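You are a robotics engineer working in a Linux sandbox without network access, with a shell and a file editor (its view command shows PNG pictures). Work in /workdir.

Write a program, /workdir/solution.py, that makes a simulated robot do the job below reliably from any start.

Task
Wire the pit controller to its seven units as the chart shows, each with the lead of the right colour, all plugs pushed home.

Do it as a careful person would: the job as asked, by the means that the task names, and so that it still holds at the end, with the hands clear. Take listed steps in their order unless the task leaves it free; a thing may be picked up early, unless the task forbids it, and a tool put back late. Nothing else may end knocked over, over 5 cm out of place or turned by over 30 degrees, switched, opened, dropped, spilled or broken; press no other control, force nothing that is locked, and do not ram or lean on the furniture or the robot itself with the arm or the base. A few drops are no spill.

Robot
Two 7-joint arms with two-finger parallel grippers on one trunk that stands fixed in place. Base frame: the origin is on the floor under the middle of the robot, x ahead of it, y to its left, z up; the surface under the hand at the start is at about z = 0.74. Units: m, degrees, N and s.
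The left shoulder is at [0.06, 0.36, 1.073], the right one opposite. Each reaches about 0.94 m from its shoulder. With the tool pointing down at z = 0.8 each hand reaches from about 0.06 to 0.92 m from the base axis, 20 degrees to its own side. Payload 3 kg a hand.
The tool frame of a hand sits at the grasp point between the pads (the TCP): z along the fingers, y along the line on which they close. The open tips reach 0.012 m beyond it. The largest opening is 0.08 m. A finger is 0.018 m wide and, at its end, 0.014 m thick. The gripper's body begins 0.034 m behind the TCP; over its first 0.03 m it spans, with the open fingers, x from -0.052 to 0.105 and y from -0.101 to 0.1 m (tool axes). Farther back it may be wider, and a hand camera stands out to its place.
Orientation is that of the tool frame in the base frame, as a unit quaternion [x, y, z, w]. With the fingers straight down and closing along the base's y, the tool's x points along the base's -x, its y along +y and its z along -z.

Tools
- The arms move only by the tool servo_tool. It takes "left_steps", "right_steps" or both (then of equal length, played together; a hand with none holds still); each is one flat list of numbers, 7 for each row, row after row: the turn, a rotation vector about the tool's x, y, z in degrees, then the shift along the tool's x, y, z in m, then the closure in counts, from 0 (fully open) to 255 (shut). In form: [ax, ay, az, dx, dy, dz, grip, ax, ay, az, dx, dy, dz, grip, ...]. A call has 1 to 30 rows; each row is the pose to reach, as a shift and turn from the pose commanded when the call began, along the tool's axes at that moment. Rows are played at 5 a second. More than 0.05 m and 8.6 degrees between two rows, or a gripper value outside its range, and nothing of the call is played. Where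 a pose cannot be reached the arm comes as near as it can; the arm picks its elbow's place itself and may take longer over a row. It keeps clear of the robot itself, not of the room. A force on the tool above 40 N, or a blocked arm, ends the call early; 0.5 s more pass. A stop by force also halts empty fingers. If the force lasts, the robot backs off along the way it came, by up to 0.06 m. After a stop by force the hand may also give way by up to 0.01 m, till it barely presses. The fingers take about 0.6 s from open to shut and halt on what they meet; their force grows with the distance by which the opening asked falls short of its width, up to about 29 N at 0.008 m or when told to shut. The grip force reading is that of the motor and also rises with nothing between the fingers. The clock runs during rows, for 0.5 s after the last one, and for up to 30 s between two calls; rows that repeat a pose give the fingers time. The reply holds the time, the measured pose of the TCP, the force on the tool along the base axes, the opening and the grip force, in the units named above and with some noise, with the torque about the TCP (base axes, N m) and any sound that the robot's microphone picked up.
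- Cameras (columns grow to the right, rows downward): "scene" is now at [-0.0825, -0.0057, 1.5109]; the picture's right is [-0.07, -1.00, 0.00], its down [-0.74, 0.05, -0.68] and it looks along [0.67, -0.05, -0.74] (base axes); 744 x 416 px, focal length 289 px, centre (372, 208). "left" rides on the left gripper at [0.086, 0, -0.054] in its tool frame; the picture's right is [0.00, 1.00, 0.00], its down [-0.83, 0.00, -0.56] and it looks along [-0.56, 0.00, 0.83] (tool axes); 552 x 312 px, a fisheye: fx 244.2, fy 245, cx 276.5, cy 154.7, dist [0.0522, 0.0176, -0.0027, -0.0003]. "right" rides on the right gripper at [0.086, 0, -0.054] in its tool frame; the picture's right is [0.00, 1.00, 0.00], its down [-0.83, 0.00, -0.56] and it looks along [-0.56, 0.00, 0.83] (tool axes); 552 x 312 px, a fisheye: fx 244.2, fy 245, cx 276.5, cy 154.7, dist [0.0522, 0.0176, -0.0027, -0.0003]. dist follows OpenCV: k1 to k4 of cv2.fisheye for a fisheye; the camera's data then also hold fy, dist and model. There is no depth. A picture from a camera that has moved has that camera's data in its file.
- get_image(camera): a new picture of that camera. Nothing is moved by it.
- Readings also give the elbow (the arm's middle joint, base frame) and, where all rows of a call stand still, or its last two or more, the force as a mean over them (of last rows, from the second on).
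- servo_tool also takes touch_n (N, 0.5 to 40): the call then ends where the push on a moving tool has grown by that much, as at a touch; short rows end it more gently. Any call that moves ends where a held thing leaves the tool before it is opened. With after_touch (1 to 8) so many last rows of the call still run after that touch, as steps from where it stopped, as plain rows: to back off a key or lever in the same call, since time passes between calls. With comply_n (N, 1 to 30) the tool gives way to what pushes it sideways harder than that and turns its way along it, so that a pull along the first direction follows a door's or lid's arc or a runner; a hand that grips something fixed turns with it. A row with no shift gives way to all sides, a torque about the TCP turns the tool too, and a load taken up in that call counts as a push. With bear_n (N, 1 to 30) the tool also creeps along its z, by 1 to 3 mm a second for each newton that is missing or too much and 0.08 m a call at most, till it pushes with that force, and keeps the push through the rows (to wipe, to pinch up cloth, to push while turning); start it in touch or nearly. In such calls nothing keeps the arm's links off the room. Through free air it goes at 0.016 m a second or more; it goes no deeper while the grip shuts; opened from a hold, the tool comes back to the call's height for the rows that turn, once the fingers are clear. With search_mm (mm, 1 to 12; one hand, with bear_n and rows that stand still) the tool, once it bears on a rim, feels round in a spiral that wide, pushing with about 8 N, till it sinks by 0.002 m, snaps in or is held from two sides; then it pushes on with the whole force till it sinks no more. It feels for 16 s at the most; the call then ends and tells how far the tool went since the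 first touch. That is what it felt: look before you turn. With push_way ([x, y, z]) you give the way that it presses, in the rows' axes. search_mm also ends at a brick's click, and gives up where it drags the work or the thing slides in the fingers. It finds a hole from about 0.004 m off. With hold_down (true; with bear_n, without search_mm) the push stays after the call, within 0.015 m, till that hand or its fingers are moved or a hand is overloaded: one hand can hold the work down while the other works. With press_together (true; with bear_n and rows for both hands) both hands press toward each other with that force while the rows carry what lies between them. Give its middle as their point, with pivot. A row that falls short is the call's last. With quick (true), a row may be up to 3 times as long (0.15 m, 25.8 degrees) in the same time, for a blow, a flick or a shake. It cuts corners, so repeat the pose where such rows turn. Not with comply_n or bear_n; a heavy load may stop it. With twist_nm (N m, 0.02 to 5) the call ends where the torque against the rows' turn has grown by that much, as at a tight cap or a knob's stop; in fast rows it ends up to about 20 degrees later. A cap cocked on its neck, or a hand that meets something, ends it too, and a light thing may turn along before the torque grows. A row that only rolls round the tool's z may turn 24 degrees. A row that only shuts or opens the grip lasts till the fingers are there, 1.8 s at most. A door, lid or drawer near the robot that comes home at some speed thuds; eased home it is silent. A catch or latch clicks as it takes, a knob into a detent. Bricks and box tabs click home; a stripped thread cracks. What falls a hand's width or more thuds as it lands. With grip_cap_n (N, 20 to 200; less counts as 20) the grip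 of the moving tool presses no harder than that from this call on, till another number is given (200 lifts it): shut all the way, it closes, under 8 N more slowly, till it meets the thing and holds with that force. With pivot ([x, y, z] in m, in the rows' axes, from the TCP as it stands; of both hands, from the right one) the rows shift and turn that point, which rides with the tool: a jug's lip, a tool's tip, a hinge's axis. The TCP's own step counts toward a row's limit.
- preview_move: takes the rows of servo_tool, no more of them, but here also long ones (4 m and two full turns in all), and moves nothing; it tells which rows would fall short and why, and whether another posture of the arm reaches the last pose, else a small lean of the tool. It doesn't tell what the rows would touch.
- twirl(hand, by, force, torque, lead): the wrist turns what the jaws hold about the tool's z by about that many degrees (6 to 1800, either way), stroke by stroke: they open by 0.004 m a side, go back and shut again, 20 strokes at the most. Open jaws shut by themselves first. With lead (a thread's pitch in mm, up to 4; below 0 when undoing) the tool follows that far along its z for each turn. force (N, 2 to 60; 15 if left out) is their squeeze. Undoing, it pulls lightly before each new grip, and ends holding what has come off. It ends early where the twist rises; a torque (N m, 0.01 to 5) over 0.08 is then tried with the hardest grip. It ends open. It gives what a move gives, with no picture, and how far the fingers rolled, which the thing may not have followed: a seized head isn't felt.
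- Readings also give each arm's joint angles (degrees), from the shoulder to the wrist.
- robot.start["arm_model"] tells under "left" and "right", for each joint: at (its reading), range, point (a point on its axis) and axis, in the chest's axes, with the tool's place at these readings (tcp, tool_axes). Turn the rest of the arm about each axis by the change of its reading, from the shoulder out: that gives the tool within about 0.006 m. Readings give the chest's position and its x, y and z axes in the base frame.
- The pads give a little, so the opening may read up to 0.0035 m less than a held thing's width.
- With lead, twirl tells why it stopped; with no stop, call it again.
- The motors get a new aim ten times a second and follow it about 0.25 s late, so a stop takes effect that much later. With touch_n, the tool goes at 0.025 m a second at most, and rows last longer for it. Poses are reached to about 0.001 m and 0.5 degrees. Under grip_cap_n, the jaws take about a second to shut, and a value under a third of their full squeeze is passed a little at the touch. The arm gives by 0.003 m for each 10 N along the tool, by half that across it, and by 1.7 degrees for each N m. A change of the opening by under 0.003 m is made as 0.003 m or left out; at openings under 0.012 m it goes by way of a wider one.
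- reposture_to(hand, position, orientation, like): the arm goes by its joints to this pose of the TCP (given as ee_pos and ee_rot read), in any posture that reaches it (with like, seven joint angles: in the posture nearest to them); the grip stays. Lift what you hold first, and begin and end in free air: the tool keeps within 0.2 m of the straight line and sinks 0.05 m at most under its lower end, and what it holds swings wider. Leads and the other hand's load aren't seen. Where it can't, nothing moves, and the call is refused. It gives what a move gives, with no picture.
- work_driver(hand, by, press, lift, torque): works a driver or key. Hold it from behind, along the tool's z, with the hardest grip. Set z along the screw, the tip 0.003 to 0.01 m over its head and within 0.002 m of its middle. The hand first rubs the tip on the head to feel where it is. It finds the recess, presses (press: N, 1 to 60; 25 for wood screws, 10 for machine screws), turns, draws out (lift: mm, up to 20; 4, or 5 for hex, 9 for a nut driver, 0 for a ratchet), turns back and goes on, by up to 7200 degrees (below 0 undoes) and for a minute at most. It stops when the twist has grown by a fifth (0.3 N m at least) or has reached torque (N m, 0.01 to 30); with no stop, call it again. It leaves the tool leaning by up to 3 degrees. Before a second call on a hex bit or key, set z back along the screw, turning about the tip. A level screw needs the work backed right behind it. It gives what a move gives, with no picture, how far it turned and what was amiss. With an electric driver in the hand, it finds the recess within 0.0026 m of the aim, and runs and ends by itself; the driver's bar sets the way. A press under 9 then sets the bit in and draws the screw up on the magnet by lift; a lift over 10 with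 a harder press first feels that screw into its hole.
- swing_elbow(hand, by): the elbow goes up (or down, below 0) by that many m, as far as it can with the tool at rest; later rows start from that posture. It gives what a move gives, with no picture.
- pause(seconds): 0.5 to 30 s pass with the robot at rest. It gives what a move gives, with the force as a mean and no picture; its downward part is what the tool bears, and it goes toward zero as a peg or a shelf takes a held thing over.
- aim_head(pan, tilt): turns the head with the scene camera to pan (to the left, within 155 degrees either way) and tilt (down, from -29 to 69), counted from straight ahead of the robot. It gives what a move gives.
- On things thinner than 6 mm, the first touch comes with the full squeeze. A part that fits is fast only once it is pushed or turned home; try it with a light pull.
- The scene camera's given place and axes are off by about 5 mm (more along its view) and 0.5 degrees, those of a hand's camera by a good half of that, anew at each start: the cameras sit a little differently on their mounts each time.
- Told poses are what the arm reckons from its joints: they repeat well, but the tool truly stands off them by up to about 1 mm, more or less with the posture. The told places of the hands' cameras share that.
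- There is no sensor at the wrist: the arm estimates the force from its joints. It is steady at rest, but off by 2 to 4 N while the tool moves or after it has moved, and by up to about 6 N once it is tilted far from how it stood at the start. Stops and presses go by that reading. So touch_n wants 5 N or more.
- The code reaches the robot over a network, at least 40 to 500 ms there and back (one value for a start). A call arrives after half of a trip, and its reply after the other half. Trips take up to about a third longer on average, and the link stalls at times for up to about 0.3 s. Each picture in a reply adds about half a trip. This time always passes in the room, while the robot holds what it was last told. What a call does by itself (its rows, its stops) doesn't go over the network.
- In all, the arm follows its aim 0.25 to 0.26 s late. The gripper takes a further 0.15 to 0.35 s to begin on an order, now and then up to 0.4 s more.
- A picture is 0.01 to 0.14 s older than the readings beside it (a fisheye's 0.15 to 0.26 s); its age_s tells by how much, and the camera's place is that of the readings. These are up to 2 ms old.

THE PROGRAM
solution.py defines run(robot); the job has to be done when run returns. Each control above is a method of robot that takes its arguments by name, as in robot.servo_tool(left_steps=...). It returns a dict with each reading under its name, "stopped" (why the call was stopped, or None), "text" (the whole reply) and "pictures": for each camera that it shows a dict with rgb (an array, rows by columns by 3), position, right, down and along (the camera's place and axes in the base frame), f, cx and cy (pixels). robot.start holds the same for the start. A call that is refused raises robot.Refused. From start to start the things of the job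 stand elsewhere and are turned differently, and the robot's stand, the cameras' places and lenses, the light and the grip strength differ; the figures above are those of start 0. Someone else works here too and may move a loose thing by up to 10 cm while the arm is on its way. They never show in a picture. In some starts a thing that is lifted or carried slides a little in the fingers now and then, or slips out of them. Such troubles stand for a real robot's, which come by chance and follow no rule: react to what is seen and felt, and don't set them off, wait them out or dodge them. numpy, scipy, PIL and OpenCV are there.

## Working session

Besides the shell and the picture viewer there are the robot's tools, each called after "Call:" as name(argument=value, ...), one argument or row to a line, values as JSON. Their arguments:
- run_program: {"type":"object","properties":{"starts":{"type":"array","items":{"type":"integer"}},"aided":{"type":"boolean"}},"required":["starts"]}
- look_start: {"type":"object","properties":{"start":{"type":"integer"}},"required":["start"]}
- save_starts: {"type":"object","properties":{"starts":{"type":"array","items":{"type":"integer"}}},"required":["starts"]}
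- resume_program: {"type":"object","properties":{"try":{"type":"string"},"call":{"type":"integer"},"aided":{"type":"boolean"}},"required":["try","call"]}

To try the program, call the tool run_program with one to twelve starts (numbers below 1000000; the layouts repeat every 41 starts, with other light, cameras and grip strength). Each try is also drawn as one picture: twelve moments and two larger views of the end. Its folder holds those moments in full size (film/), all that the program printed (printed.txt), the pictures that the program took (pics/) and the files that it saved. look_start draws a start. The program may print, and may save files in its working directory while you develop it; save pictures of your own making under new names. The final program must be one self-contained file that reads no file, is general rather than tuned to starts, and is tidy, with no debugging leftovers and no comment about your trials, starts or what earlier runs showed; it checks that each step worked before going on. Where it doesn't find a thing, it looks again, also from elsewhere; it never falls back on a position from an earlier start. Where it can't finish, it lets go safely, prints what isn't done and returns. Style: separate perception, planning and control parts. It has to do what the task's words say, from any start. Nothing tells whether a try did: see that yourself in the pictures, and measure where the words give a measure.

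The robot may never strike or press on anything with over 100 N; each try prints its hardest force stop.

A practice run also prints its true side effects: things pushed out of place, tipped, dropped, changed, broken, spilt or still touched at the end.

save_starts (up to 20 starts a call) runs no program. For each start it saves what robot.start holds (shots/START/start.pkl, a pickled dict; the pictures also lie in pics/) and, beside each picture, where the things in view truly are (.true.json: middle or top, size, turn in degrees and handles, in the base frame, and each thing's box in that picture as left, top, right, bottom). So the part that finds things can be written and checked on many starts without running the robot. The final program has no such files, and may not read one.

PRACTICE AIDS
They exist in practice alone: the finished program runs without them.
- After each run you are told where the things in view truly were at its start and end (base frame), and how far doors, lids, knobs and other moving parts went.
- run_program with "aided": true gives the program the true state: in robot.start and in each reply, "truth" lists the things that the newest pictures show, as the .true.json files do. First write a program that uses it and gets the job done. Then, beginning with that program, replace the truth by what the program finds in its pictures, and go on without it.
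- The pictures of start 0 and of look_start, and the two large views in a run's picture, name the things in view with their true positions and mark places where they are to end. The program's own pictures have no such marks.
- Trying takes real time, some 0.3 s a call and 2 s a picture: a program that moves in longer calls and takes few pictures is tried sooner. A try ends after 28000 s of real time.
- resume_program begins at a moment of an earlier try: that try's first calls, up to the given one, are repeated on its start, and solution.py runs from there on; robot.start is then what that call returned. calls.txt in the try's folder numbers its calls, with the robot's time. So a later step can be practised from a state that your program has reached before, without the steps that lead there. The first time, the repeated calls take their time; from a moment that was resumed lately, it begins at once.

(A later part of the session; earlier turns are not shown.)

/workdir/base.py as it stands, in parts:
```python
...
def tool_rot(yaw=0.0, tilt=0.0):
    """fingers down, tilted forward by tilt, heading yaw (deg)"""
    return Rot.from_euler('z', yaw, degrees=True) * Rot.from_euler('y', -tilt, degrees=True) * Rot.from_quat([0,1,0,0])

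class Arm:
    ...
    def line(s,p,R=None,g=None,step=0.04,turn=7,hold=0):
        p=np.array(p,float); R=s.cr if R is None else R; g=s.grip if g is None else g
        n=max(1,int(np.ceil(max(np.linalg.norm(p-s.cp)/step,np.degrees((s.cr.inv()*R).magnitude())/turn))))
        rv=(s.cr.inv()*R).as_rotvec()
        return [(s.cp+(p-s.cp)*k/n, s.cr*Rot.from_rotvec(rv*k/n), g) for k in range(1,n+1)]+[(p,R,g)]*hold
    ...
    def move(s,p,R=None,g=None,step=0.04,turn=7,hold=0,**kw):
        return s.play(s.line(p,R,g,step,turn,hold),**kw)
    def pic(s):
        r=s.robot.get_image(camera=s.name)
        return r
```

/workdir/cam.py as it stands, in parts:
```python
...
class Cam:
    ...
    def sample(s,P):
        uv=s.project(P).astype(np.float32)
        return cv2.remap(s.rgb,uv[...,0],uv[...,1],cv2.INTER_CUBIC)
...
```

View /workdir/v/m0.png

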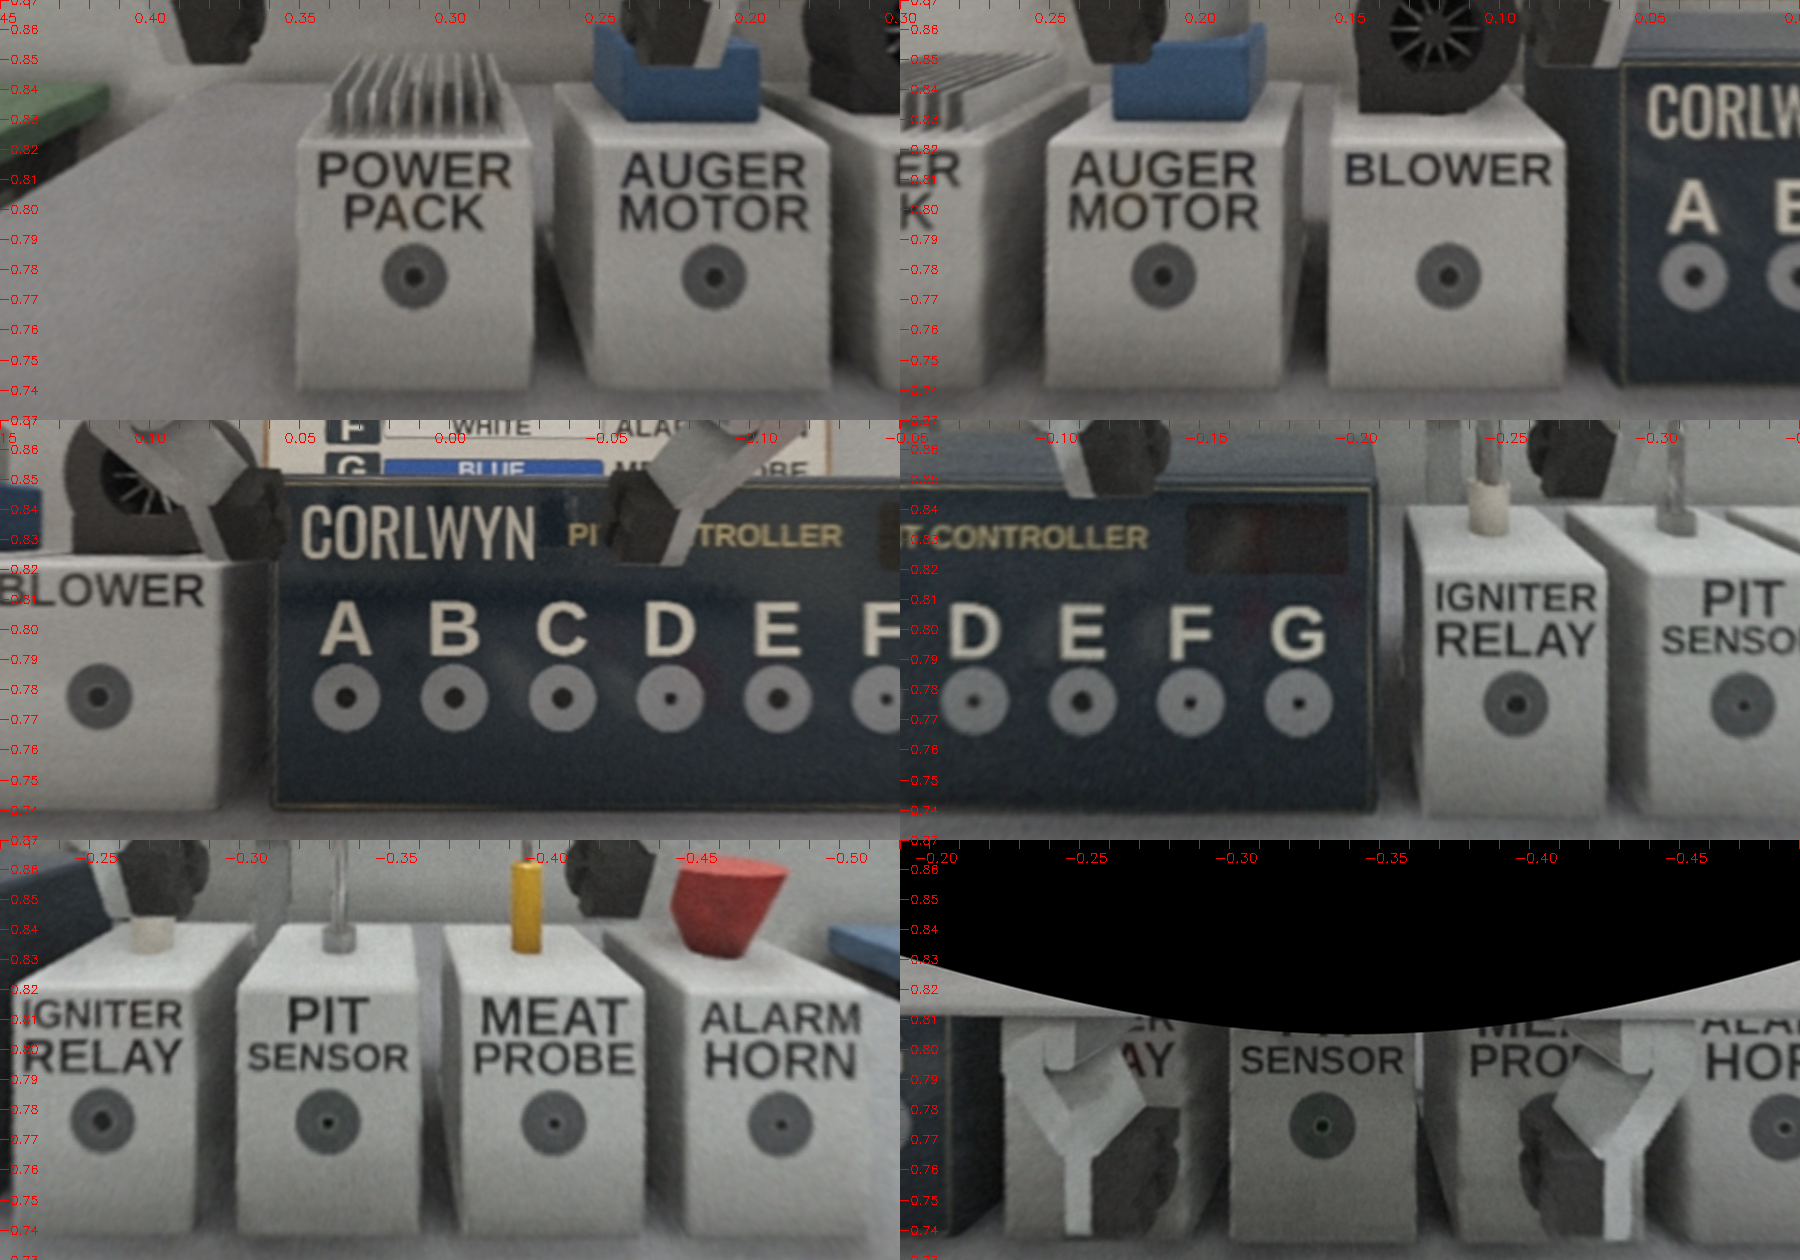

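View /workdir/v/m1.png

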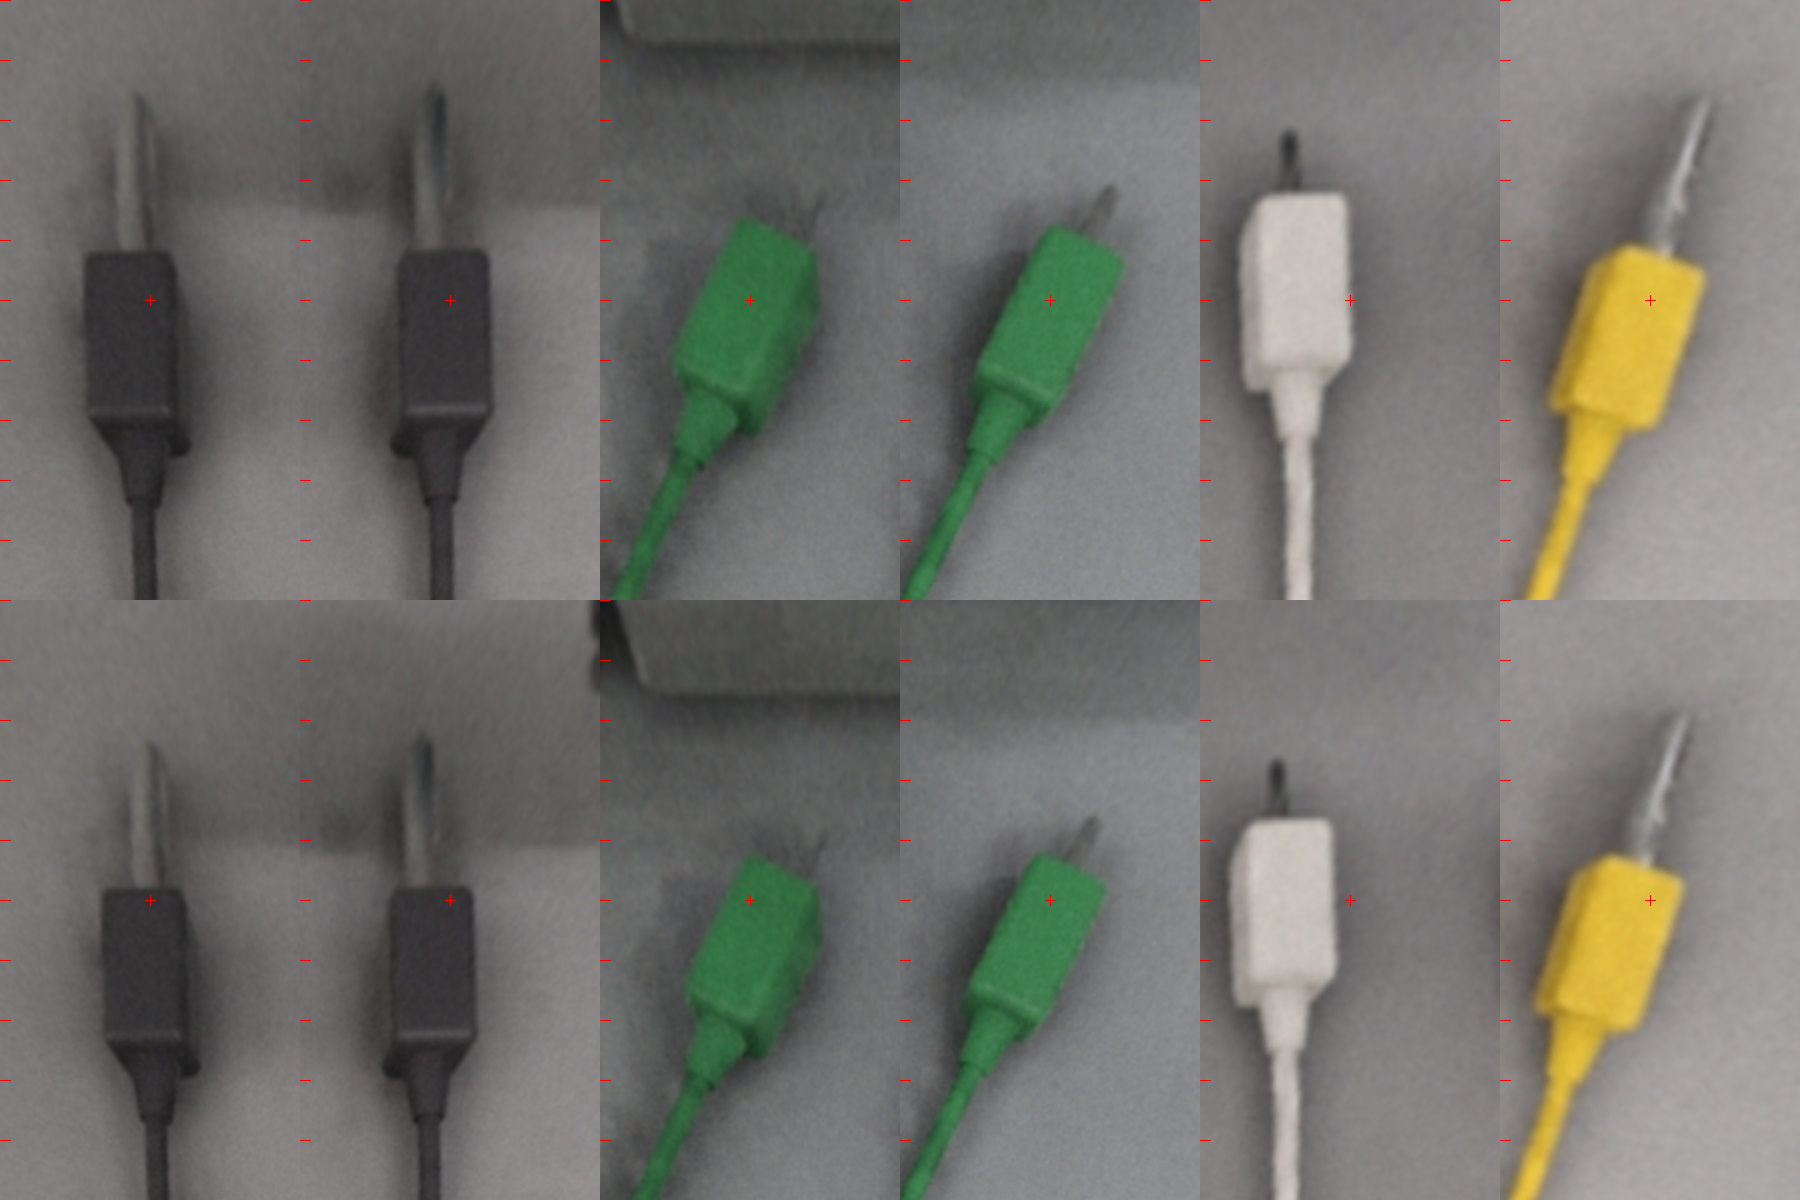

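```bash
cd /workdir && cat > ex2.py <<'E'
def run(robot):
    np.set_printoptions(precision=4,suppress=True)
    L=Arm(robot,'left'); Rr=Arm(robot,'right')
    log=[]
    def snap(a,tag):
        r=a.pic(); log.append((tag,r,(Rr.pos,Rr.rot.as_quat())))
    Rr.move([0.5,-0.12,1.0],tool_rot(0,0),g=207)
    L.move([0.48,0.16,1.06],tool_rot(-90,56),hold=1); snap(L,'side'); print(L.pos,L.cp,L.r['text'])
    L.move([0.48,0.06,1.06],tool_rot(-90,56),hold=1); snap(L,'side2'); print(L.pos,L.cp)
    L.move([0.48,0.12,1.06],tool_rot(-90,56),hold=1)
    Rr.move([0.48,-0.02,1.0],tool_rot(90,0),hold=1); snap(L,'front'); snap(Rr,'own')
    Rr.move([0.45,-0.45,1.05],tool_rot(0,0))
    L.move([0.5,0.2,1.06],tool_rot(0,0))
    L.move([0.45,0.45,1.05],tool_rot(0,0))
    for tilt in (0,15,25,35):
        Rr.move([0.66,-0.09,0.86],tool_rot(0,tilt))
        Rr.move([0.67,-0.09,0.785 if tilt<30 else 0.795],hold=1)
        r=Rr.move([0.72,-0.09,Rr.cp[2]],step=0.004,touch_n=6)
        print('face',tilt,Rr.pos,r['right_force'],r['right_moment'])
        Rr.move(Rr.pos-[0.03,0,0])
        Rr.move([0.66,-0.09,0.86])
    for tilt in (0,15,20,25,30):
        Rr.move([0.65,-0.52,0.86],tool_rot(0,tilt))
        Rr.move([0.65,-0.52,0.78],hold=1)
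        r=Rr.move([0.65,-0.52,0.74],step=0.003,touch_n=6)
        print('table',tilt,Rr.pos,r['right_force'],r['right_moment'])
        Rr.move(Rr.pos+[0.0,0,0.04])
    pickle.dump(log,open('log.pkl','wb'))
E
cat base.py ex2.py > solution.py
```

```text
(no output)
```

Call:
run_program(
  starts=[0],
  aided=true,
)

```text
start 0: the program ran to its end; ended at 77 s after 52 calls; force stops 1, the hardest at 40 N; side effects: none; picture: runs/005_start0/film.png
truly, at the start (base frame, m): black lead middle [0.461, 0.049, 0.743]; black plug middle [0.595, 0.079, 0.747], turned -89.0 degrees; black plug middle [0.596, 0.025, 0.747], turned -89.0 degrees; red lead middle [0.487, -0.153, 0.743]; red plug middle [0.624, -0.148, 0.747], turned -100.0 degrees; red plug middle [0.615, -0.201, 0.747], turned -100.0 degrees; yellow lead middle [0.498, 0.333, 0.743]; yellow plug middle [0.634, 0.317, 0.747], turned -108.0 degrees; yellow plug middle [0.617, 0.266, 0.747], turned -108.0 degrees; purple lead middle [0.417, -0.419, 0.743]; purple plug middle [0.549, -0.383, 0.747], turned -86.0 degrees; purple plug middle [0.553, -0.437, 0.747], turned -86.0 degrees; green lead middle [0.545, -0.294, 0.743]; green plug middle [0.67, -0.324, 0.747], turned -116.0 degrees; green plug middle [0.647, -0.372, 0.747], turned -116.0 degrees; blue lead middle [0.466, 0.23, 0.743]
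truly, at the end (base frame, m): black lead middle [0.461, 0.049, 0.743]; black plug middle [0.595, 0.079, 0.747], turned -89.0 degrees; black plug middle [0.596, 0.025, 0.747], turned -89.0 degrees; red lead middle [0.487, -0.153, 0.743]; red plug middle [0.624, -0.148, 0.747], turned -100.0 degrees; red plug middle [0.615, -0.201, 0.747], turned -100.0 degrees; yellow lead middle [0.498, 0.333, 0.743]; yellow plug middle [0.634, 0.317, 0.747], turned -108.0 degrees; yellow plug middle [0.617, 0.266, 0.747], turned -108.0 degrees; purple lead middle [0.417, -0.419, 0.743]; purple plug middle [0.549, -0.383, 0.747], turned -86.0 degrees; purple plug middle [0.553, -0.437, 0.747], turned -86.0 degrees; green lead middle [0.545, -0.294, 0.743]; green plug middle [0.67, -0.324, 0.747], turned -116.0 degrees; green plug middle [0.647, -0.372, 0.747], turned -116.0 degrees; blue lead middle [0.466, 0.23, 0.743]
t_joint angles: [14.6, -2.8, 14.0, 133.1, 0.8, 49.7, 28.3]
right_elbow: [0.1171, -0.3241, 1.393]
left joints allow a turn about the tool's z of: [90.0, -240.0]
chest position: [-0.0003, -0.0, 1.0729]
chest axes: [[1.0, 0.0, 0.0001], [0.0, 1.0, 0.0], [-0.0001, 0.0, 1.0]]
head pan, tilt: [-4.0, 47.5]
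[0.4797 0.0596 1.0594] [0.48 0.06 1.06]
STOP stopped in row 3 (right hand): the force on the tool changed by as much as was asked; the commanded pose now lies on the row's line, as far along as the tool got
face 0 [ 0.6732 -0.0902  0.7849] [-3.2, -0.7, 0.8] [0.03, -0.25, 0.05]
STOP stopped in row 6 (right hand): the force on the tool changed by as much as was asked; the commanded pose now lies on the row's line, as far along as the tool got
face 15 [ 0.6862 -0.0894  0.7854] [-1.9, -1.3, 0.3] [0.0, -0.21, 0.14]
STOP stopped in row 9 (right hand): the force on the tool changed by as much as was asked; the commanded pose now lies on the row's line, as far along as the tool got
face 25 [ 0.6971 -0.0901  0.7849] [-2.2, -0.8, 0.6] [-0.05, -0.28, 0.16]
STOP stopped in row 13 (right hand): the force on the tool changed by as much as was asked; the commanded pose now lies on the row's line, as far along as the tool got
face 35 [ 0.7103 -0.0907  0.7956] [-3.4, -0.9, 1.6] [-0.1, -0.29, 0.15]
STOP stopped in row 11 (right hand): the force on the tool passed its limit at 40 N (the readings are from after the stop); the commanded pose is now the measured one
table 0 [ 0.6511 -0.5201  0.7526] [-1.0, -0.6, -0.1] [-0.03, -0.11, -0.03]
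STOP stopped in row 11 (right hand): the force on the tool changed by as much as was asked; the commanded pose now lies on the row's line, as far along as the tool got
table 15 [ 0.6494 -0.5198  0.7542] [0.0, 0.9, 2.0] [-0.18, 0.05, 0.11]
STOP stopped in row 11 (right hand): the force on the tool changed by as much as was asked; the commanded pose now lies on the row's line, as far along as the tool got
table 20 [ 0.6504 -0.5196  0.7547] [-1.8, -0.7, 2.1] [0.01, -0.16, 0.21]
STOP stopped in row 11 (right hand): the force on the tool changed by as much as was asked; the commanded pose now lies on the row's line, as far along as the tool got
table 25 [ 0.6502 -0.5201  0.7552] [-0.1, -0.9, 3.1] [-0.02, 0.07, 0.18]
STOP stopped in row 11 (right hand): the force on the tool changed by as much as was asked; the commanded pose now lies on the row's line, as far along as the tool got
table 30 [ 0.6496 -0.5199  0.7552] [-0.7, 0.3, 1.8] [-0.08, -0.08, 0.21]
```

```bash
cd /workdir; d=$(ls -d runs/* | tail -1); echo $d; python3 - $d <<'E'
import pickle,cv2,numpy as np,sys
from cam import *
from scipy.spatial.transform import Rotation as Rot
log=pickle.load(open(sys.argv[1]+'/log.pkl','rb'))
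ims=[]
for tag,r,(p,q) in log:
    c=Cam(list(r['pictures'].values())[0]); R=Rot.from_quat(q)
    if tag=='own':
        im=cv2.resize(c.rgb[::-1,::-1],(900,509)); im=np.vstack([im,np.zeros((750-509,900,3),np.uint8)]); ims.append(im); continue
    a=np.arange(-150,150,1/3)/1000; b=np.arange(-210,40,1/3)/1000
    A,B=np.meshgrid(a,b)
    P=np.stack([A,A*0,B],-1) if tag!='front' else np.stack([A*0,A,B],-1)
    im=c.sample(p+P@R.as_matrix().T)
    for k in range(0,900,30): cv2.line(im,(k,0),(k,750),(255,0,0) if k%150==0 else (0,160,255),1) if k%150==0 else cv2.line(im,(k,625),(k,635),(255,0,0),1)
    for k in range(0,750,30): cv2.line(im,(0,k),(900,k),(255,0,0),1) if (k-630)%150==0 else cv2.line(im,(445,k),(455,k),(255,0,0),1)
    ims.append(im)
cv2.imwrite('v/m0.png',np.vstack([np.hstack(ims[:2]),np.hstack(ims[2:])])[...,::-1])
E
```

```text
runs/005_start0
```

View /workdir/v/m0.png

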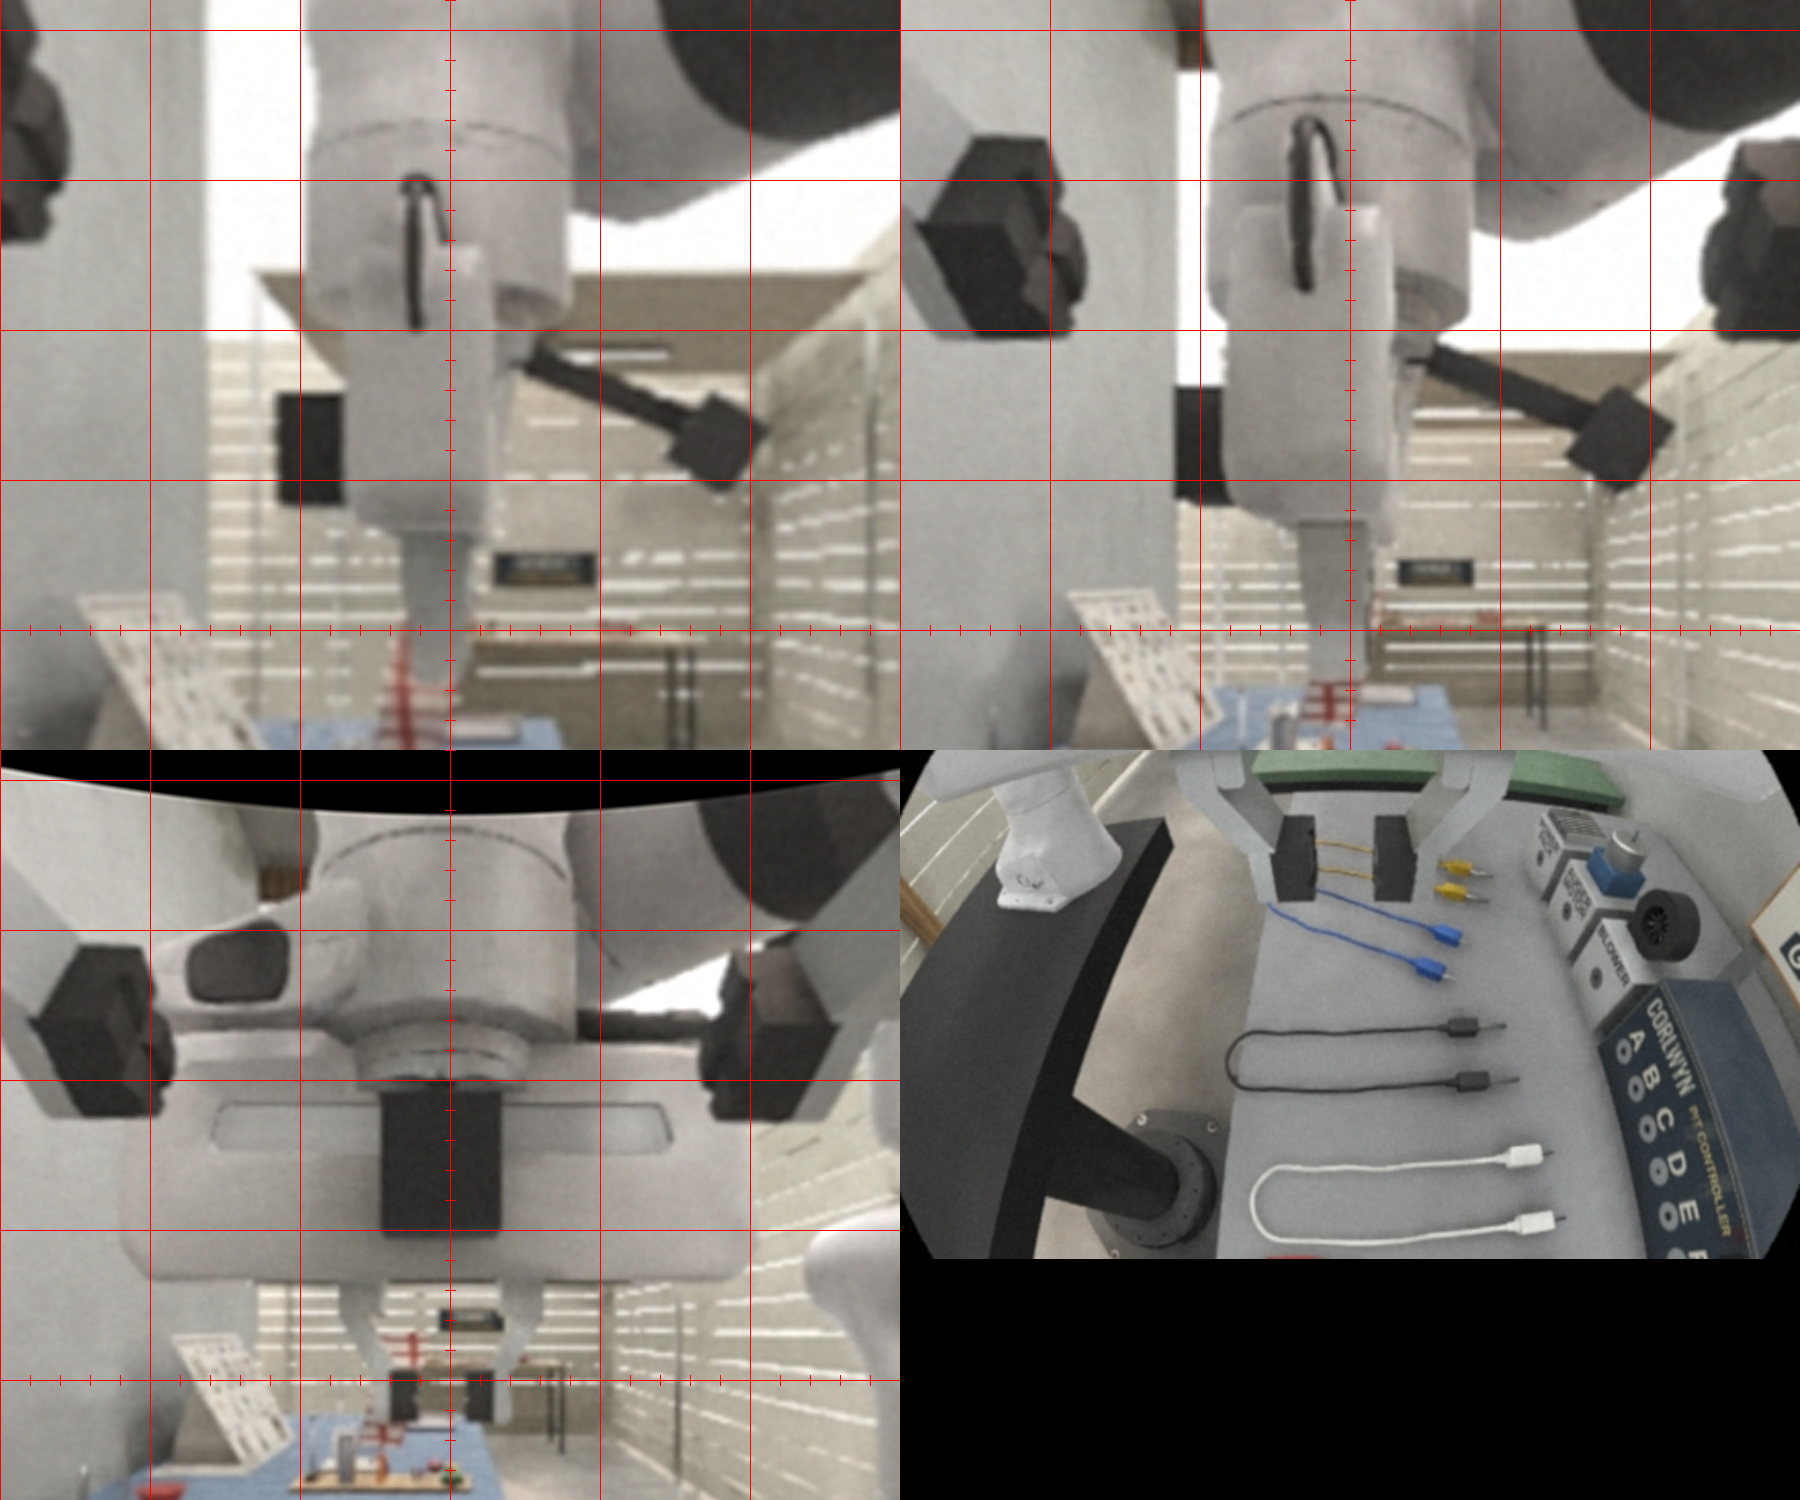

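```bash
cd /workdir && cat > ex3.py <<'E'
def counts(w): return 255*(1-w/0.08)
def run(robot):
    np.set_printoptions(precision=4,suppress=True)
    L=Arm(robot,'left'); Rr=Arm(robot,'right')
    log=[]
    def snap(a,tag):
        r=a.pic(); log.append((tag,r,(a.pos,a.rot.as_quat())))
    def rep(a,tag):
        r=a.r; n=a.name
        extra=[k+':'+str(r[k]) for k in r if 'sound' in k or 'heard' in k]
        print(tag,a.pos,'cmd',a.cp,r[n+'_force'],r[n+'_moment'],r[n+'_gripper_width'],r[n+'_grip_force'],extra)
    def job(a,c,back,hd,sock,pin):
        h=np.array([np.cos(np.radians(hd)),np.sin(np.radians(hd)),0])
        g=np.array([c[0],c[1],0.757])-h*back
        a.move(g+[0,0,0.08]-h*0.02,tool_rot(hd,15),g=counts(0.03),hold=1); snap(a,'above')
        a.move(g+[0,0,0.02],tool_rot(hd,30))
        a.move(g,step=0.005,hold=1); snap(a,'at'); rep(a,'at')
        a.move(g,g=255,hold=3); rep(a,'shut'); snap(a,'shut')
        a.move(g+[0,0,0.06],step=0.02,hold=1); rep(a,'lift')
        p=np.array(sock)+[-0.026-pin,0,0.0095]
        a.move(p+[-0.03,0,0.03],tool_rot(0,30),step=0.02)
        a.move(p+[-0.02,0,0.0],step=0.02,hold=1); snap(a,'pre'); rep(a,'pre')
        for k in np.arange(-0.004,pin+0.009,0.002):
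            r=a.move(p+[k,0,0],step=0.005,hold=2); rep(a,f'{k:.3f}')
            if r['stopped']: break
        print(r['text'])
        snap(a,'in')
        a.move(a.pos,hold=1)
        a.move(a.cp,g=counts(0.024),hold=3); rep(a,'open')
        a.move(a.cp+[-0.02,0,0.04],step=0.015,hold=1); snap(a,'out')
        a.move(a.cp+[-0.05,0,0.1],tool_rot(0,0),hold=1); snap(a,'out2')
    Rr.move([0.5,-0.4,1.0],tool_rot(0,0))
    job(L,(0.596,0.025),0.022,1,(0.7258,-0.0012,0.777),0.030)
    L.move([0.5,0.4,1.0],tool_rot(0,0))
    job(Rr,(0.647,-0.372),0.014,-26,(0.7258,-0.0735,0.777),0.014)
    pickle.dump(log,open('log.pkl','wb'))
E
cat base.py ex3.py > solution.py
cat > show.py <<'E'
import pickle,cv2,numpy as np,sys,glob
d=sys.argv[1] if len(sys.argv)>1 and sys.argv[1]!='-' else sorted(glob.glob('runs/*'))[-1]
log=pickle.load(open(d+'/log.pkl','rb'))
sel=eval(sys.argv[2]) if len(sys.argv)>2 else range(len(log))
ims=[]
for i in sel:
    tag,r=log[i][:2]
    p=list(r['pictures'].values())[0]['rgb']
    im=p[::-1,::-1].copy() if p.shape[0]==312 else cv2.resize(p,(552,312))
    cv2.putText(im,f'{i} {tag}',(5,15),0,.5,(255,0,0),1); ims.append(im)
while len(ims)%3: ims.append(ims[0]*0)
cv2.imwrite('v/m0.png',np.vstack([np.hstack(ims[j:j+3]) for j in range(0,len(ims),3)])[...,::-1])
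E
```

```text
(no output)
```

Call:
run_program(
  starts=[0],
  aided=true,
)

```text
start 0: the program ran to its end; ended at 78 s after 68 calls; force stops 2, the hardest at 42 N; side effects: none; picture: runs/006_start0/film.png
truly, at the start (base frame, m): black lead middle [0.461, 0.049, 0.743]; black plug middle [0.595, 0.079, 0.747], turned -89.0 degrees; black plug middle [0.596, 0.025, 0.747], turned -89.0 degrees; red lead middle [0.487, -0.153, 0.743]; red plug middle [0.624, -0.148, 0.747], turned -100.0 degrees; red plug middle [0.615, -0.201, 0.747], turned -100.0 degrees; yellow lead middle [0.498, 0.333, 0.743]; yellow plug middle [0.634, 0.317, 0.747], turned -108.0 degrees; yellow plug middle [0.617, 0.266, 0.747], turned -108.0 degrees; purple lead middle [0.417, -0.419, 0.743]; purple plug middle [0.549, -0.383, 0.747], turned -86.0 degrees; purple plug middle [0.553, -0.437, 0.747], turned -86.0 degrees; green lead middle [0.545, -0.294, 0.743]; green plug middle [0.67, -0.324, 0.747], turned -116.0 degrees; green plug middle [0.647, -0.372, 0.747], turned -116.0 degrees; blue lead middle [0.466, 0.23, 0.743]
truly, at the end (base frame, m): black lead middle [0.551, -0.019, 0.752]; black plug middle [0.605, 0.099, 0.747], turned -53.0 degrees; black plug middle [0.71, -0.003, 0.78], turned -90.0 degrees; red lead middle [0.488, -0.15, 0.743]; red plug middle [0.624, -0.148, 0.747], turned -100.0 degrees; red plug middle [0.616, -0.201, 0.747], turned -105.0 degrees; yellow lead middle [0.498, 0.333, 0.743]; yellow plug middle [0.634, 0.317, 0.747], turned -108.0 degrees; yellow plug middle [0.617, 0.266, 0.747], turned -108.0 degrees; purple lead middle [0.417, -0.419, 0.743]; purple plug middle [0.549, -0.383, 0.747], turned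 -86.0 degrees; purple plug middle [0.553, -0.437, 0.747], turned -86.0 degrees; green lead middle [0.59, -0.184, 0.757]; green plug middle [0.67, -0.307, 0.747], turned 52.0 degrees; green plug middle [0.704, -0.085, 0.747], turned 79.0 degrees; blue lead middle [0.466, 0.23, 0.743]
 [-1.9, -0.8, 2.4] [0.02, -0.17, 0.21] 0.0143 29.5 []
-0.004 [ 0.6818 -0.0734  0.7866] cmd [ 0.6818 -0.0735  0.7865] [-4.1, -1.0, 0.4] [-0.01, -0.46, 0.2] 0.0143 28.8 []
-0.002 [ 0.6838 -0.0737  0.7864] cmd [ 0.6838 -0.0735  0.7865] [-4.3, -0.6, 0.7] [-0.04, -0.44, 0.21] 0.0143 28.4 []
0.000 [ 0.6852 -0.0731  0.7862] cmd [ 0.6858 -0.0735  0.7865] [-5.5, -1.1, -0.2] [-0.06, -0.28, 0.15] 0.0143 28.6 []
0.002 [ 0.6852 -0.0732  0.7863] cmd [ 0.6878 -0.0735  0.7865] [-8.4, -0.3, -0.6] [-0.08, -0.21, 0.16] 0.0143 28.6 []
0.004 [ 0.6852 -0.0731  0.7863] cmd [ 0.6898 -0.0735  0.7865] [-14.7, -1.4, 2.1] [-0.09, -0.24, 0.12] 0.0143 29.1 []
0.006 [ 0.6853 -0.0731  0.7864] cmd [ 0.6918 -0.0735  0.7865] [-20.5, -2.4, 3.4] [-0.11, -0.24, 0.08] 0.0143 29.0 []
0.008 [ 0.6853 -0.0729  0.7864] cmd [ 0.6938 -0.0735  0.7865] [-25.9, -3.1, 4.3] [-0.1, -0.23, 0.05] 0.0143 29.1 []
0.010 [ 0.6855 -0.0726  0.7864] cmd [ 0.6958 -0.0735  0.7865] [-31.6, -4.2, 5.5] [-0.11, -0.24, 0.0] 0.0143 29.1 []
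0.012 [ 0.6856 -0.0723  0.7864] cmd [ 0.6978 -0.0735  0.7865] [-37.0, -4.9, 6.4] [-0.12, -0.21, -0.04] 0.0143 29.2 []
STOP stopped in row 2 (right hand): the force on the tool passed its limit at 40 N (the readings are from after the stop); the commanded pose is now the measured one
0.014 [ 0.6854 -0.072   0.7854] cmd [ 0.6854 -0.072   0.7854] [-6.2, -0.6, 0.5] [-0.1, -0.25, 0.13] 0.0143 29.1 []
time_s: 71.2
left_ee_pos: [0.5012, 0.3994, 0.9976]
left_ee_rot: [0.001, 1.0, -0.003, 0.001]
left_force: [-0.5, 0.4, 1.5]
left_moment: [0.08, -0.17, 0.13]
left_gripper_width: 0.0242
left_grip_force: 0.0
left_joint angles: [-4.2, -12.3, -1.0, 144.1, 0.1, 48.1, -5.3]
left_elbow: [0.0731, 0.3621, 1.399]
right_ee_pos: [0.6854, -0.072, 0.7854]
right_ee_rot: [0.001, 0.967, -0.003, 0.253]
right_force: [-6.2, -0.6, 0.5]
right_moment: [-0.1, -0.25, 0.13]
right_gripper_width: 0.0143
right_grip_force: 29.1
right_joint angles: [42.6, 45.9, -20.4, 109.2, -23.5, 1.5, 54.8]
right_elbow: [0.286, -0.1909, 1.237]
right joints allow a turn about the tool's z of: [130.0, -290.0]
chest position: [0.0, -0.0, 1.073]
chest axes: [[1.0, 0.0, 0.0], [0.0, 1.0, -0.0001], [0.0, 0.0001, 1.0]]
head pan, tilt: [-4.0, 47.5]
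stops so far: 2, the hardest at 42 N
stopped in row 2 (right hand): the force on the tool passed its limit at 40 N (the readings are from after the stop); the commanded pose is now the measured one
open [ 0.6853 -0.0721  0.7854] cmd [ 0.6854 -0.072   0.7854] [-2.3, -0.2, 0.2] [-0.08, -0.28, 0.15] 0.0242 0.1 []
```

```bash
cd /workdir; d=$(ls -d runs/* | tail -1); cut -c1-200 $d/printed.txt | grep -v -E '^(left|right|chest|head|time)'; python3 show.py
```

```text
at [0.5738 0.0246 0.757 ] cmd [0.574  0.0246 0.757 ] [0.2, 1.1, 1.9] [-0.12, -0.14, 0.17] 0.0298 0.1 []
shut [0.5738 0.0246 0.757 ] cmd [0.574  0.0246 0.757 ] [0.2, 1.1, 1.9] [-0.14, -0.16, 0.17] 0.0143 29.0 []
lift [0.5736 0.0253 0.8171] cmd [0.574  0.0246 0.817 ] [1.2, -0.1, 0.7] [-0.1, 0.0, 0.19] 0.0143 29.2 []
pre [ 0.6491 -0.0013  0.7866] cmd [ 0.6498 -0.0012  0.7865] [-1.5, 1.3, 1.7] [-0.39, -0.03, 0.19] 0.0143 28.6 []
-0.004 [ 0.6658 -0.0017  0.7868] cmd [ 0.6658 -0.0012  0.7865] [-1.1, 0.2, 1.1] [-0.06, -0.19, 0.04] 0.0143 28.1 []
-0.002 [ 0.6671 -0.0016  0.787 ] cmd [ 0.6678 -0.0012  0.7865] [-1.2, 1.0, 0.9] [-0.33, -0.21, 0.07] 0.0143 29.3 []
0.000 [ 0.6688 -0.0017  0.7868] cmd [ 0.6698 -0.0012  0.7865] [-3.0, 1.4, 1.7] [-0.28, -0.17, 0.02] 0.0139 29.3 []
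0.002 [ 0.6688 -0.0017  0.787 ] cmd [ 0.6718 -0.0012  0.7865] [-9.7, 2.1, 2.6] [-0.28, -0.14, 0.07] 0.0139 29.0 []
0.004 [ 0.6689 -0.0018  0.787 ] cmd [ 0.6738 -0.0012  0.7865] [-12.5, 2.8, 3.2] [-0.28, -0.14, 0.1] 0.0139 28.8 []
0.006 [ 0.6689 -0.0022  0.7872] cmd [ 0.6758 -0.0012  0.7865] [-17.9, 3.7, 4.3] [-0.24, -0.15, 0.13] 0.0139 29.8 []
0.008 [ 0.6688 -0.003   0.7871] cmd [ 0.6778 -0.0012  0.7865] [-24.2, 4.9, 6.3] [-0.16, -0.25, 0.21] 0.0139 28.6 []
0.010 [ 0.6689 -0.0034  0.7871] cmd [ 0.6798 -0.0012  0.7865] [-29.4, 5.7, 5.8] [-0.15, -0.18, 0.29] 0.0143 28.7 []
0.012 [ 0.6694 -0.0038  0.7866] cmd [ 0.6818 -0.0012  0.7865] [-34.9, 5.9, 6.3] [-0.12, -0.15, 0.3] 0.0143 28.5 []
0.014 [ 0.6823 -0.0032  0.788 ] cmd [ 0.6838 -0.0012  0.7865] [-6.9, -0.2, 3.0] [-0.27, -0.27, 0.14] 0.0139 28.8 []
0.016 [ 0.6824 -0.0032  0.788 ] cmd [ 0.6858 -0.0012  0.7865] [-11.9, 0.3, 4.6] [-0.26, -0.28, 0.19] 0.0139 28.7 []
0.018 [ 0.6844 -0.003   0.788 ] cmd [ 0.6878 -0.0012  0.7865] [-9.4, 0.2, 4.2] [-0.3, -0.25, 0.18] 0.0139 29.3 []
0.020 [ 0.6857 -0.003   0.7877] cmd [ 0.6898 -0.0012  0.7865] [-10.6, -0.6, 2.7] [-0.25, -0.27, 0.08] 0.0143 28.7 []
0.022 [ 0.6861 -0.003   0.7877] cmd [ 0.6918 -0.0012  0.7865] [-15.4, 0.8, 3.8] [-0.22, -0.21, 0.2] 0.0143 29.4 []
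0.024 [ 0.6869 -0.0033  0.788 ] cmd [ 0.6938 -0.0012  0.7865] [-20.0, 2.0, 5.0] [-0.22, -0.21, 0.22] 0.0143 29.1 []
0.026 [ 0.6873 -0.0035  0.788 ] cmd [ 0.6958 -0.0012  0.7865] [-24.3, 3.3, 7.4] [-0.2, -0.21, 0.28] 0.0143 28.8 []
0.028 [ 0.6876 -0.0035  0.7882] cmd [ 0.6978 -0.0012  0.7865] [-29.5, 3.7, 8.5] [-0.2, -0.17, 0.28] 0.0143 28.6 []
0.030 [ 0.6882 -0.0036  0.7881] cmd [ 0.6998 -0.0012  0.7865] [-32.4, 5.0, 9.1] [-0.18, -0.14, 0.31] 0.0143 28.4 []
0.032 [ 0.689  -0.0036  0.7882] cmd [ 0.7018 -0.0012  0.7865] [-35.7, 6.5, 9.9] [-0.18, -0.13, 0.32] 0.0143 28.6 []
STOP stopped in row 2 (left hand): the force on the tool passed its limit at 42 N (the readings are from after the stop); the commanded pose is now the measured one
0.034 [ 0.6894 -0.0035  0.7885] cmd [ 0.6894 -0.0035  0.7885] [-3.5, 1.2, 2.4] [-0.09, -0.06, 0.19] 0.0143 29.2 []
stops so far: 1, the hardest at 42 N
stopped in row 2 (left hand): the force on the tool passed its limit at 42 N (the readings are from after the stop); the commanded pose is now the measured one
open [ 0.6893 -0.0035  0.7885] cmd [ 0.6894 -0.0035  0.7885] [-0.2, 0.2, 0.8] [-0.04, -0.2, 0.08] 0.0242 0.2 []
at [ 0.6348 -0.3657  0.7577] cmd [ 0.6344 -0.3659  0.757 ] [-1.2, -0.2, 1.0] [-0.05, -0.17, 0.23] 0.0301 0.0 []
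shut [ 0.6348 -0.3656  0.7567] cmd [ 0.6344 -0.3659  0.757 ] [-0.5, -0.3, 2.3] [-0.02, -0.03, 0.18] 0.0143 28.7 []
lift [ 0.6342 -0.3656  0.817 ] cmd [ 0.6344 -0.3659  0.817 ] [-0.8, -0.5, 0.2] [-0.04, -0.16, 0.1] 0.0143 28.6 []
pre [ 0.6655 -0.0731  0.7871] cmd [ 0.6658 -0.0735  0.7865] [-1.9, -0.8, 2.4] [0.02, -0.17, 0.21] 0.0143 29.5 []
-0.004 [ 0.6818 -0.0734  0.7866] cmd [ 0.6818 -0.0735  0.7865] [-4.1, -1.0, 0.4] [-0.01, -0.46, 0.2] 0.0143 28.8 []
-0.002 [ 0.6838 -0.0737  0.7864] cmd [ 0.6838 -0.0735  0.7865] [-4.3, -0.6, 0.7] [-0.04, -0.44, 0.21] 0.0143 28.4 []
0.000 [ 0.6852 -0.0731  0.7862] cmd [ 0.6858 -0.0735  0.7865] [-5.5, -1.1, -0.2] [-0.06, -0.28, 0.15] 0.0143 28.6 []
0.002 [ 0.6852 -0.0732  0.7863] cmd [ 0.6878 -0.0735  0.7865] [-8.4, -0.3, -0.6] [-0.08, -0.21, 0.16] 0.0143 28.6 []
0.004 [ 0.6852 -0.0731  0.7863] cmd [ 0.6898 -0.0735  0.7865] [-14.7, -1.4, 2.1] [-0.09, -0.24, 0.12] 0.0143 29.1 []
0.006 [ 0.6853 -0.0731  0.7864] cmd [ 0.6918 -0.0735  0.7865] [-20.5, -2.4, 3.4] [-0.11, -0.24, 0.08] 0.0143 29.0 []
0.008 [ 0.6853 -0.0729  0.7864] cmd [ 0.6938 -0.0735  0.7865] [-25.9, -3.1, 4.3] [-0.1, -0.23, 0.05] 0.0143 29.1 []
0.010 [ 0.6855 -0.0726  0.7864] cmd [ 0.6958 -0.0735  0.7865] [-31.6, -4.2, 5.5] [-0.11, -0.24, 0.0] 0.0143 29.1 []
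0.012 [ 0.6856 -0.0723  0.7864] cmd [ 0.6978 -0.0735  0.7865] [-37.0, -4.9, 6.4] [-0.12, -0.21, -0.04] 0.0143 29.2 []
STOP stopped in row 2 (right hand): the force on the tool passed its limit at 40 N (the readings are from after the stop); the commanded pose is now the measured one
0.014 [ 0.6854 -0.072   0.7854] cmd [ 0.6854 -0.072   0.7854] [-6.2, -0.6, 0.5] [-0.1, -0.25, 0.13] 0.0143 29.1 []
stops so far: 2, the hardest at 42 N
stopped in row 2 (right hand): the force on the tool passed its limit at 40 N (the readings are from after the stop); the commanded pose is now the measured one
open [ 0.6853 -0.0721  0.7854] cmd [ 0.6854 -0.072   0.7854] [-2.3, -0.2, 0.2] [-0.08, -0.28, 0.15] 0.0242 0.1 []
```

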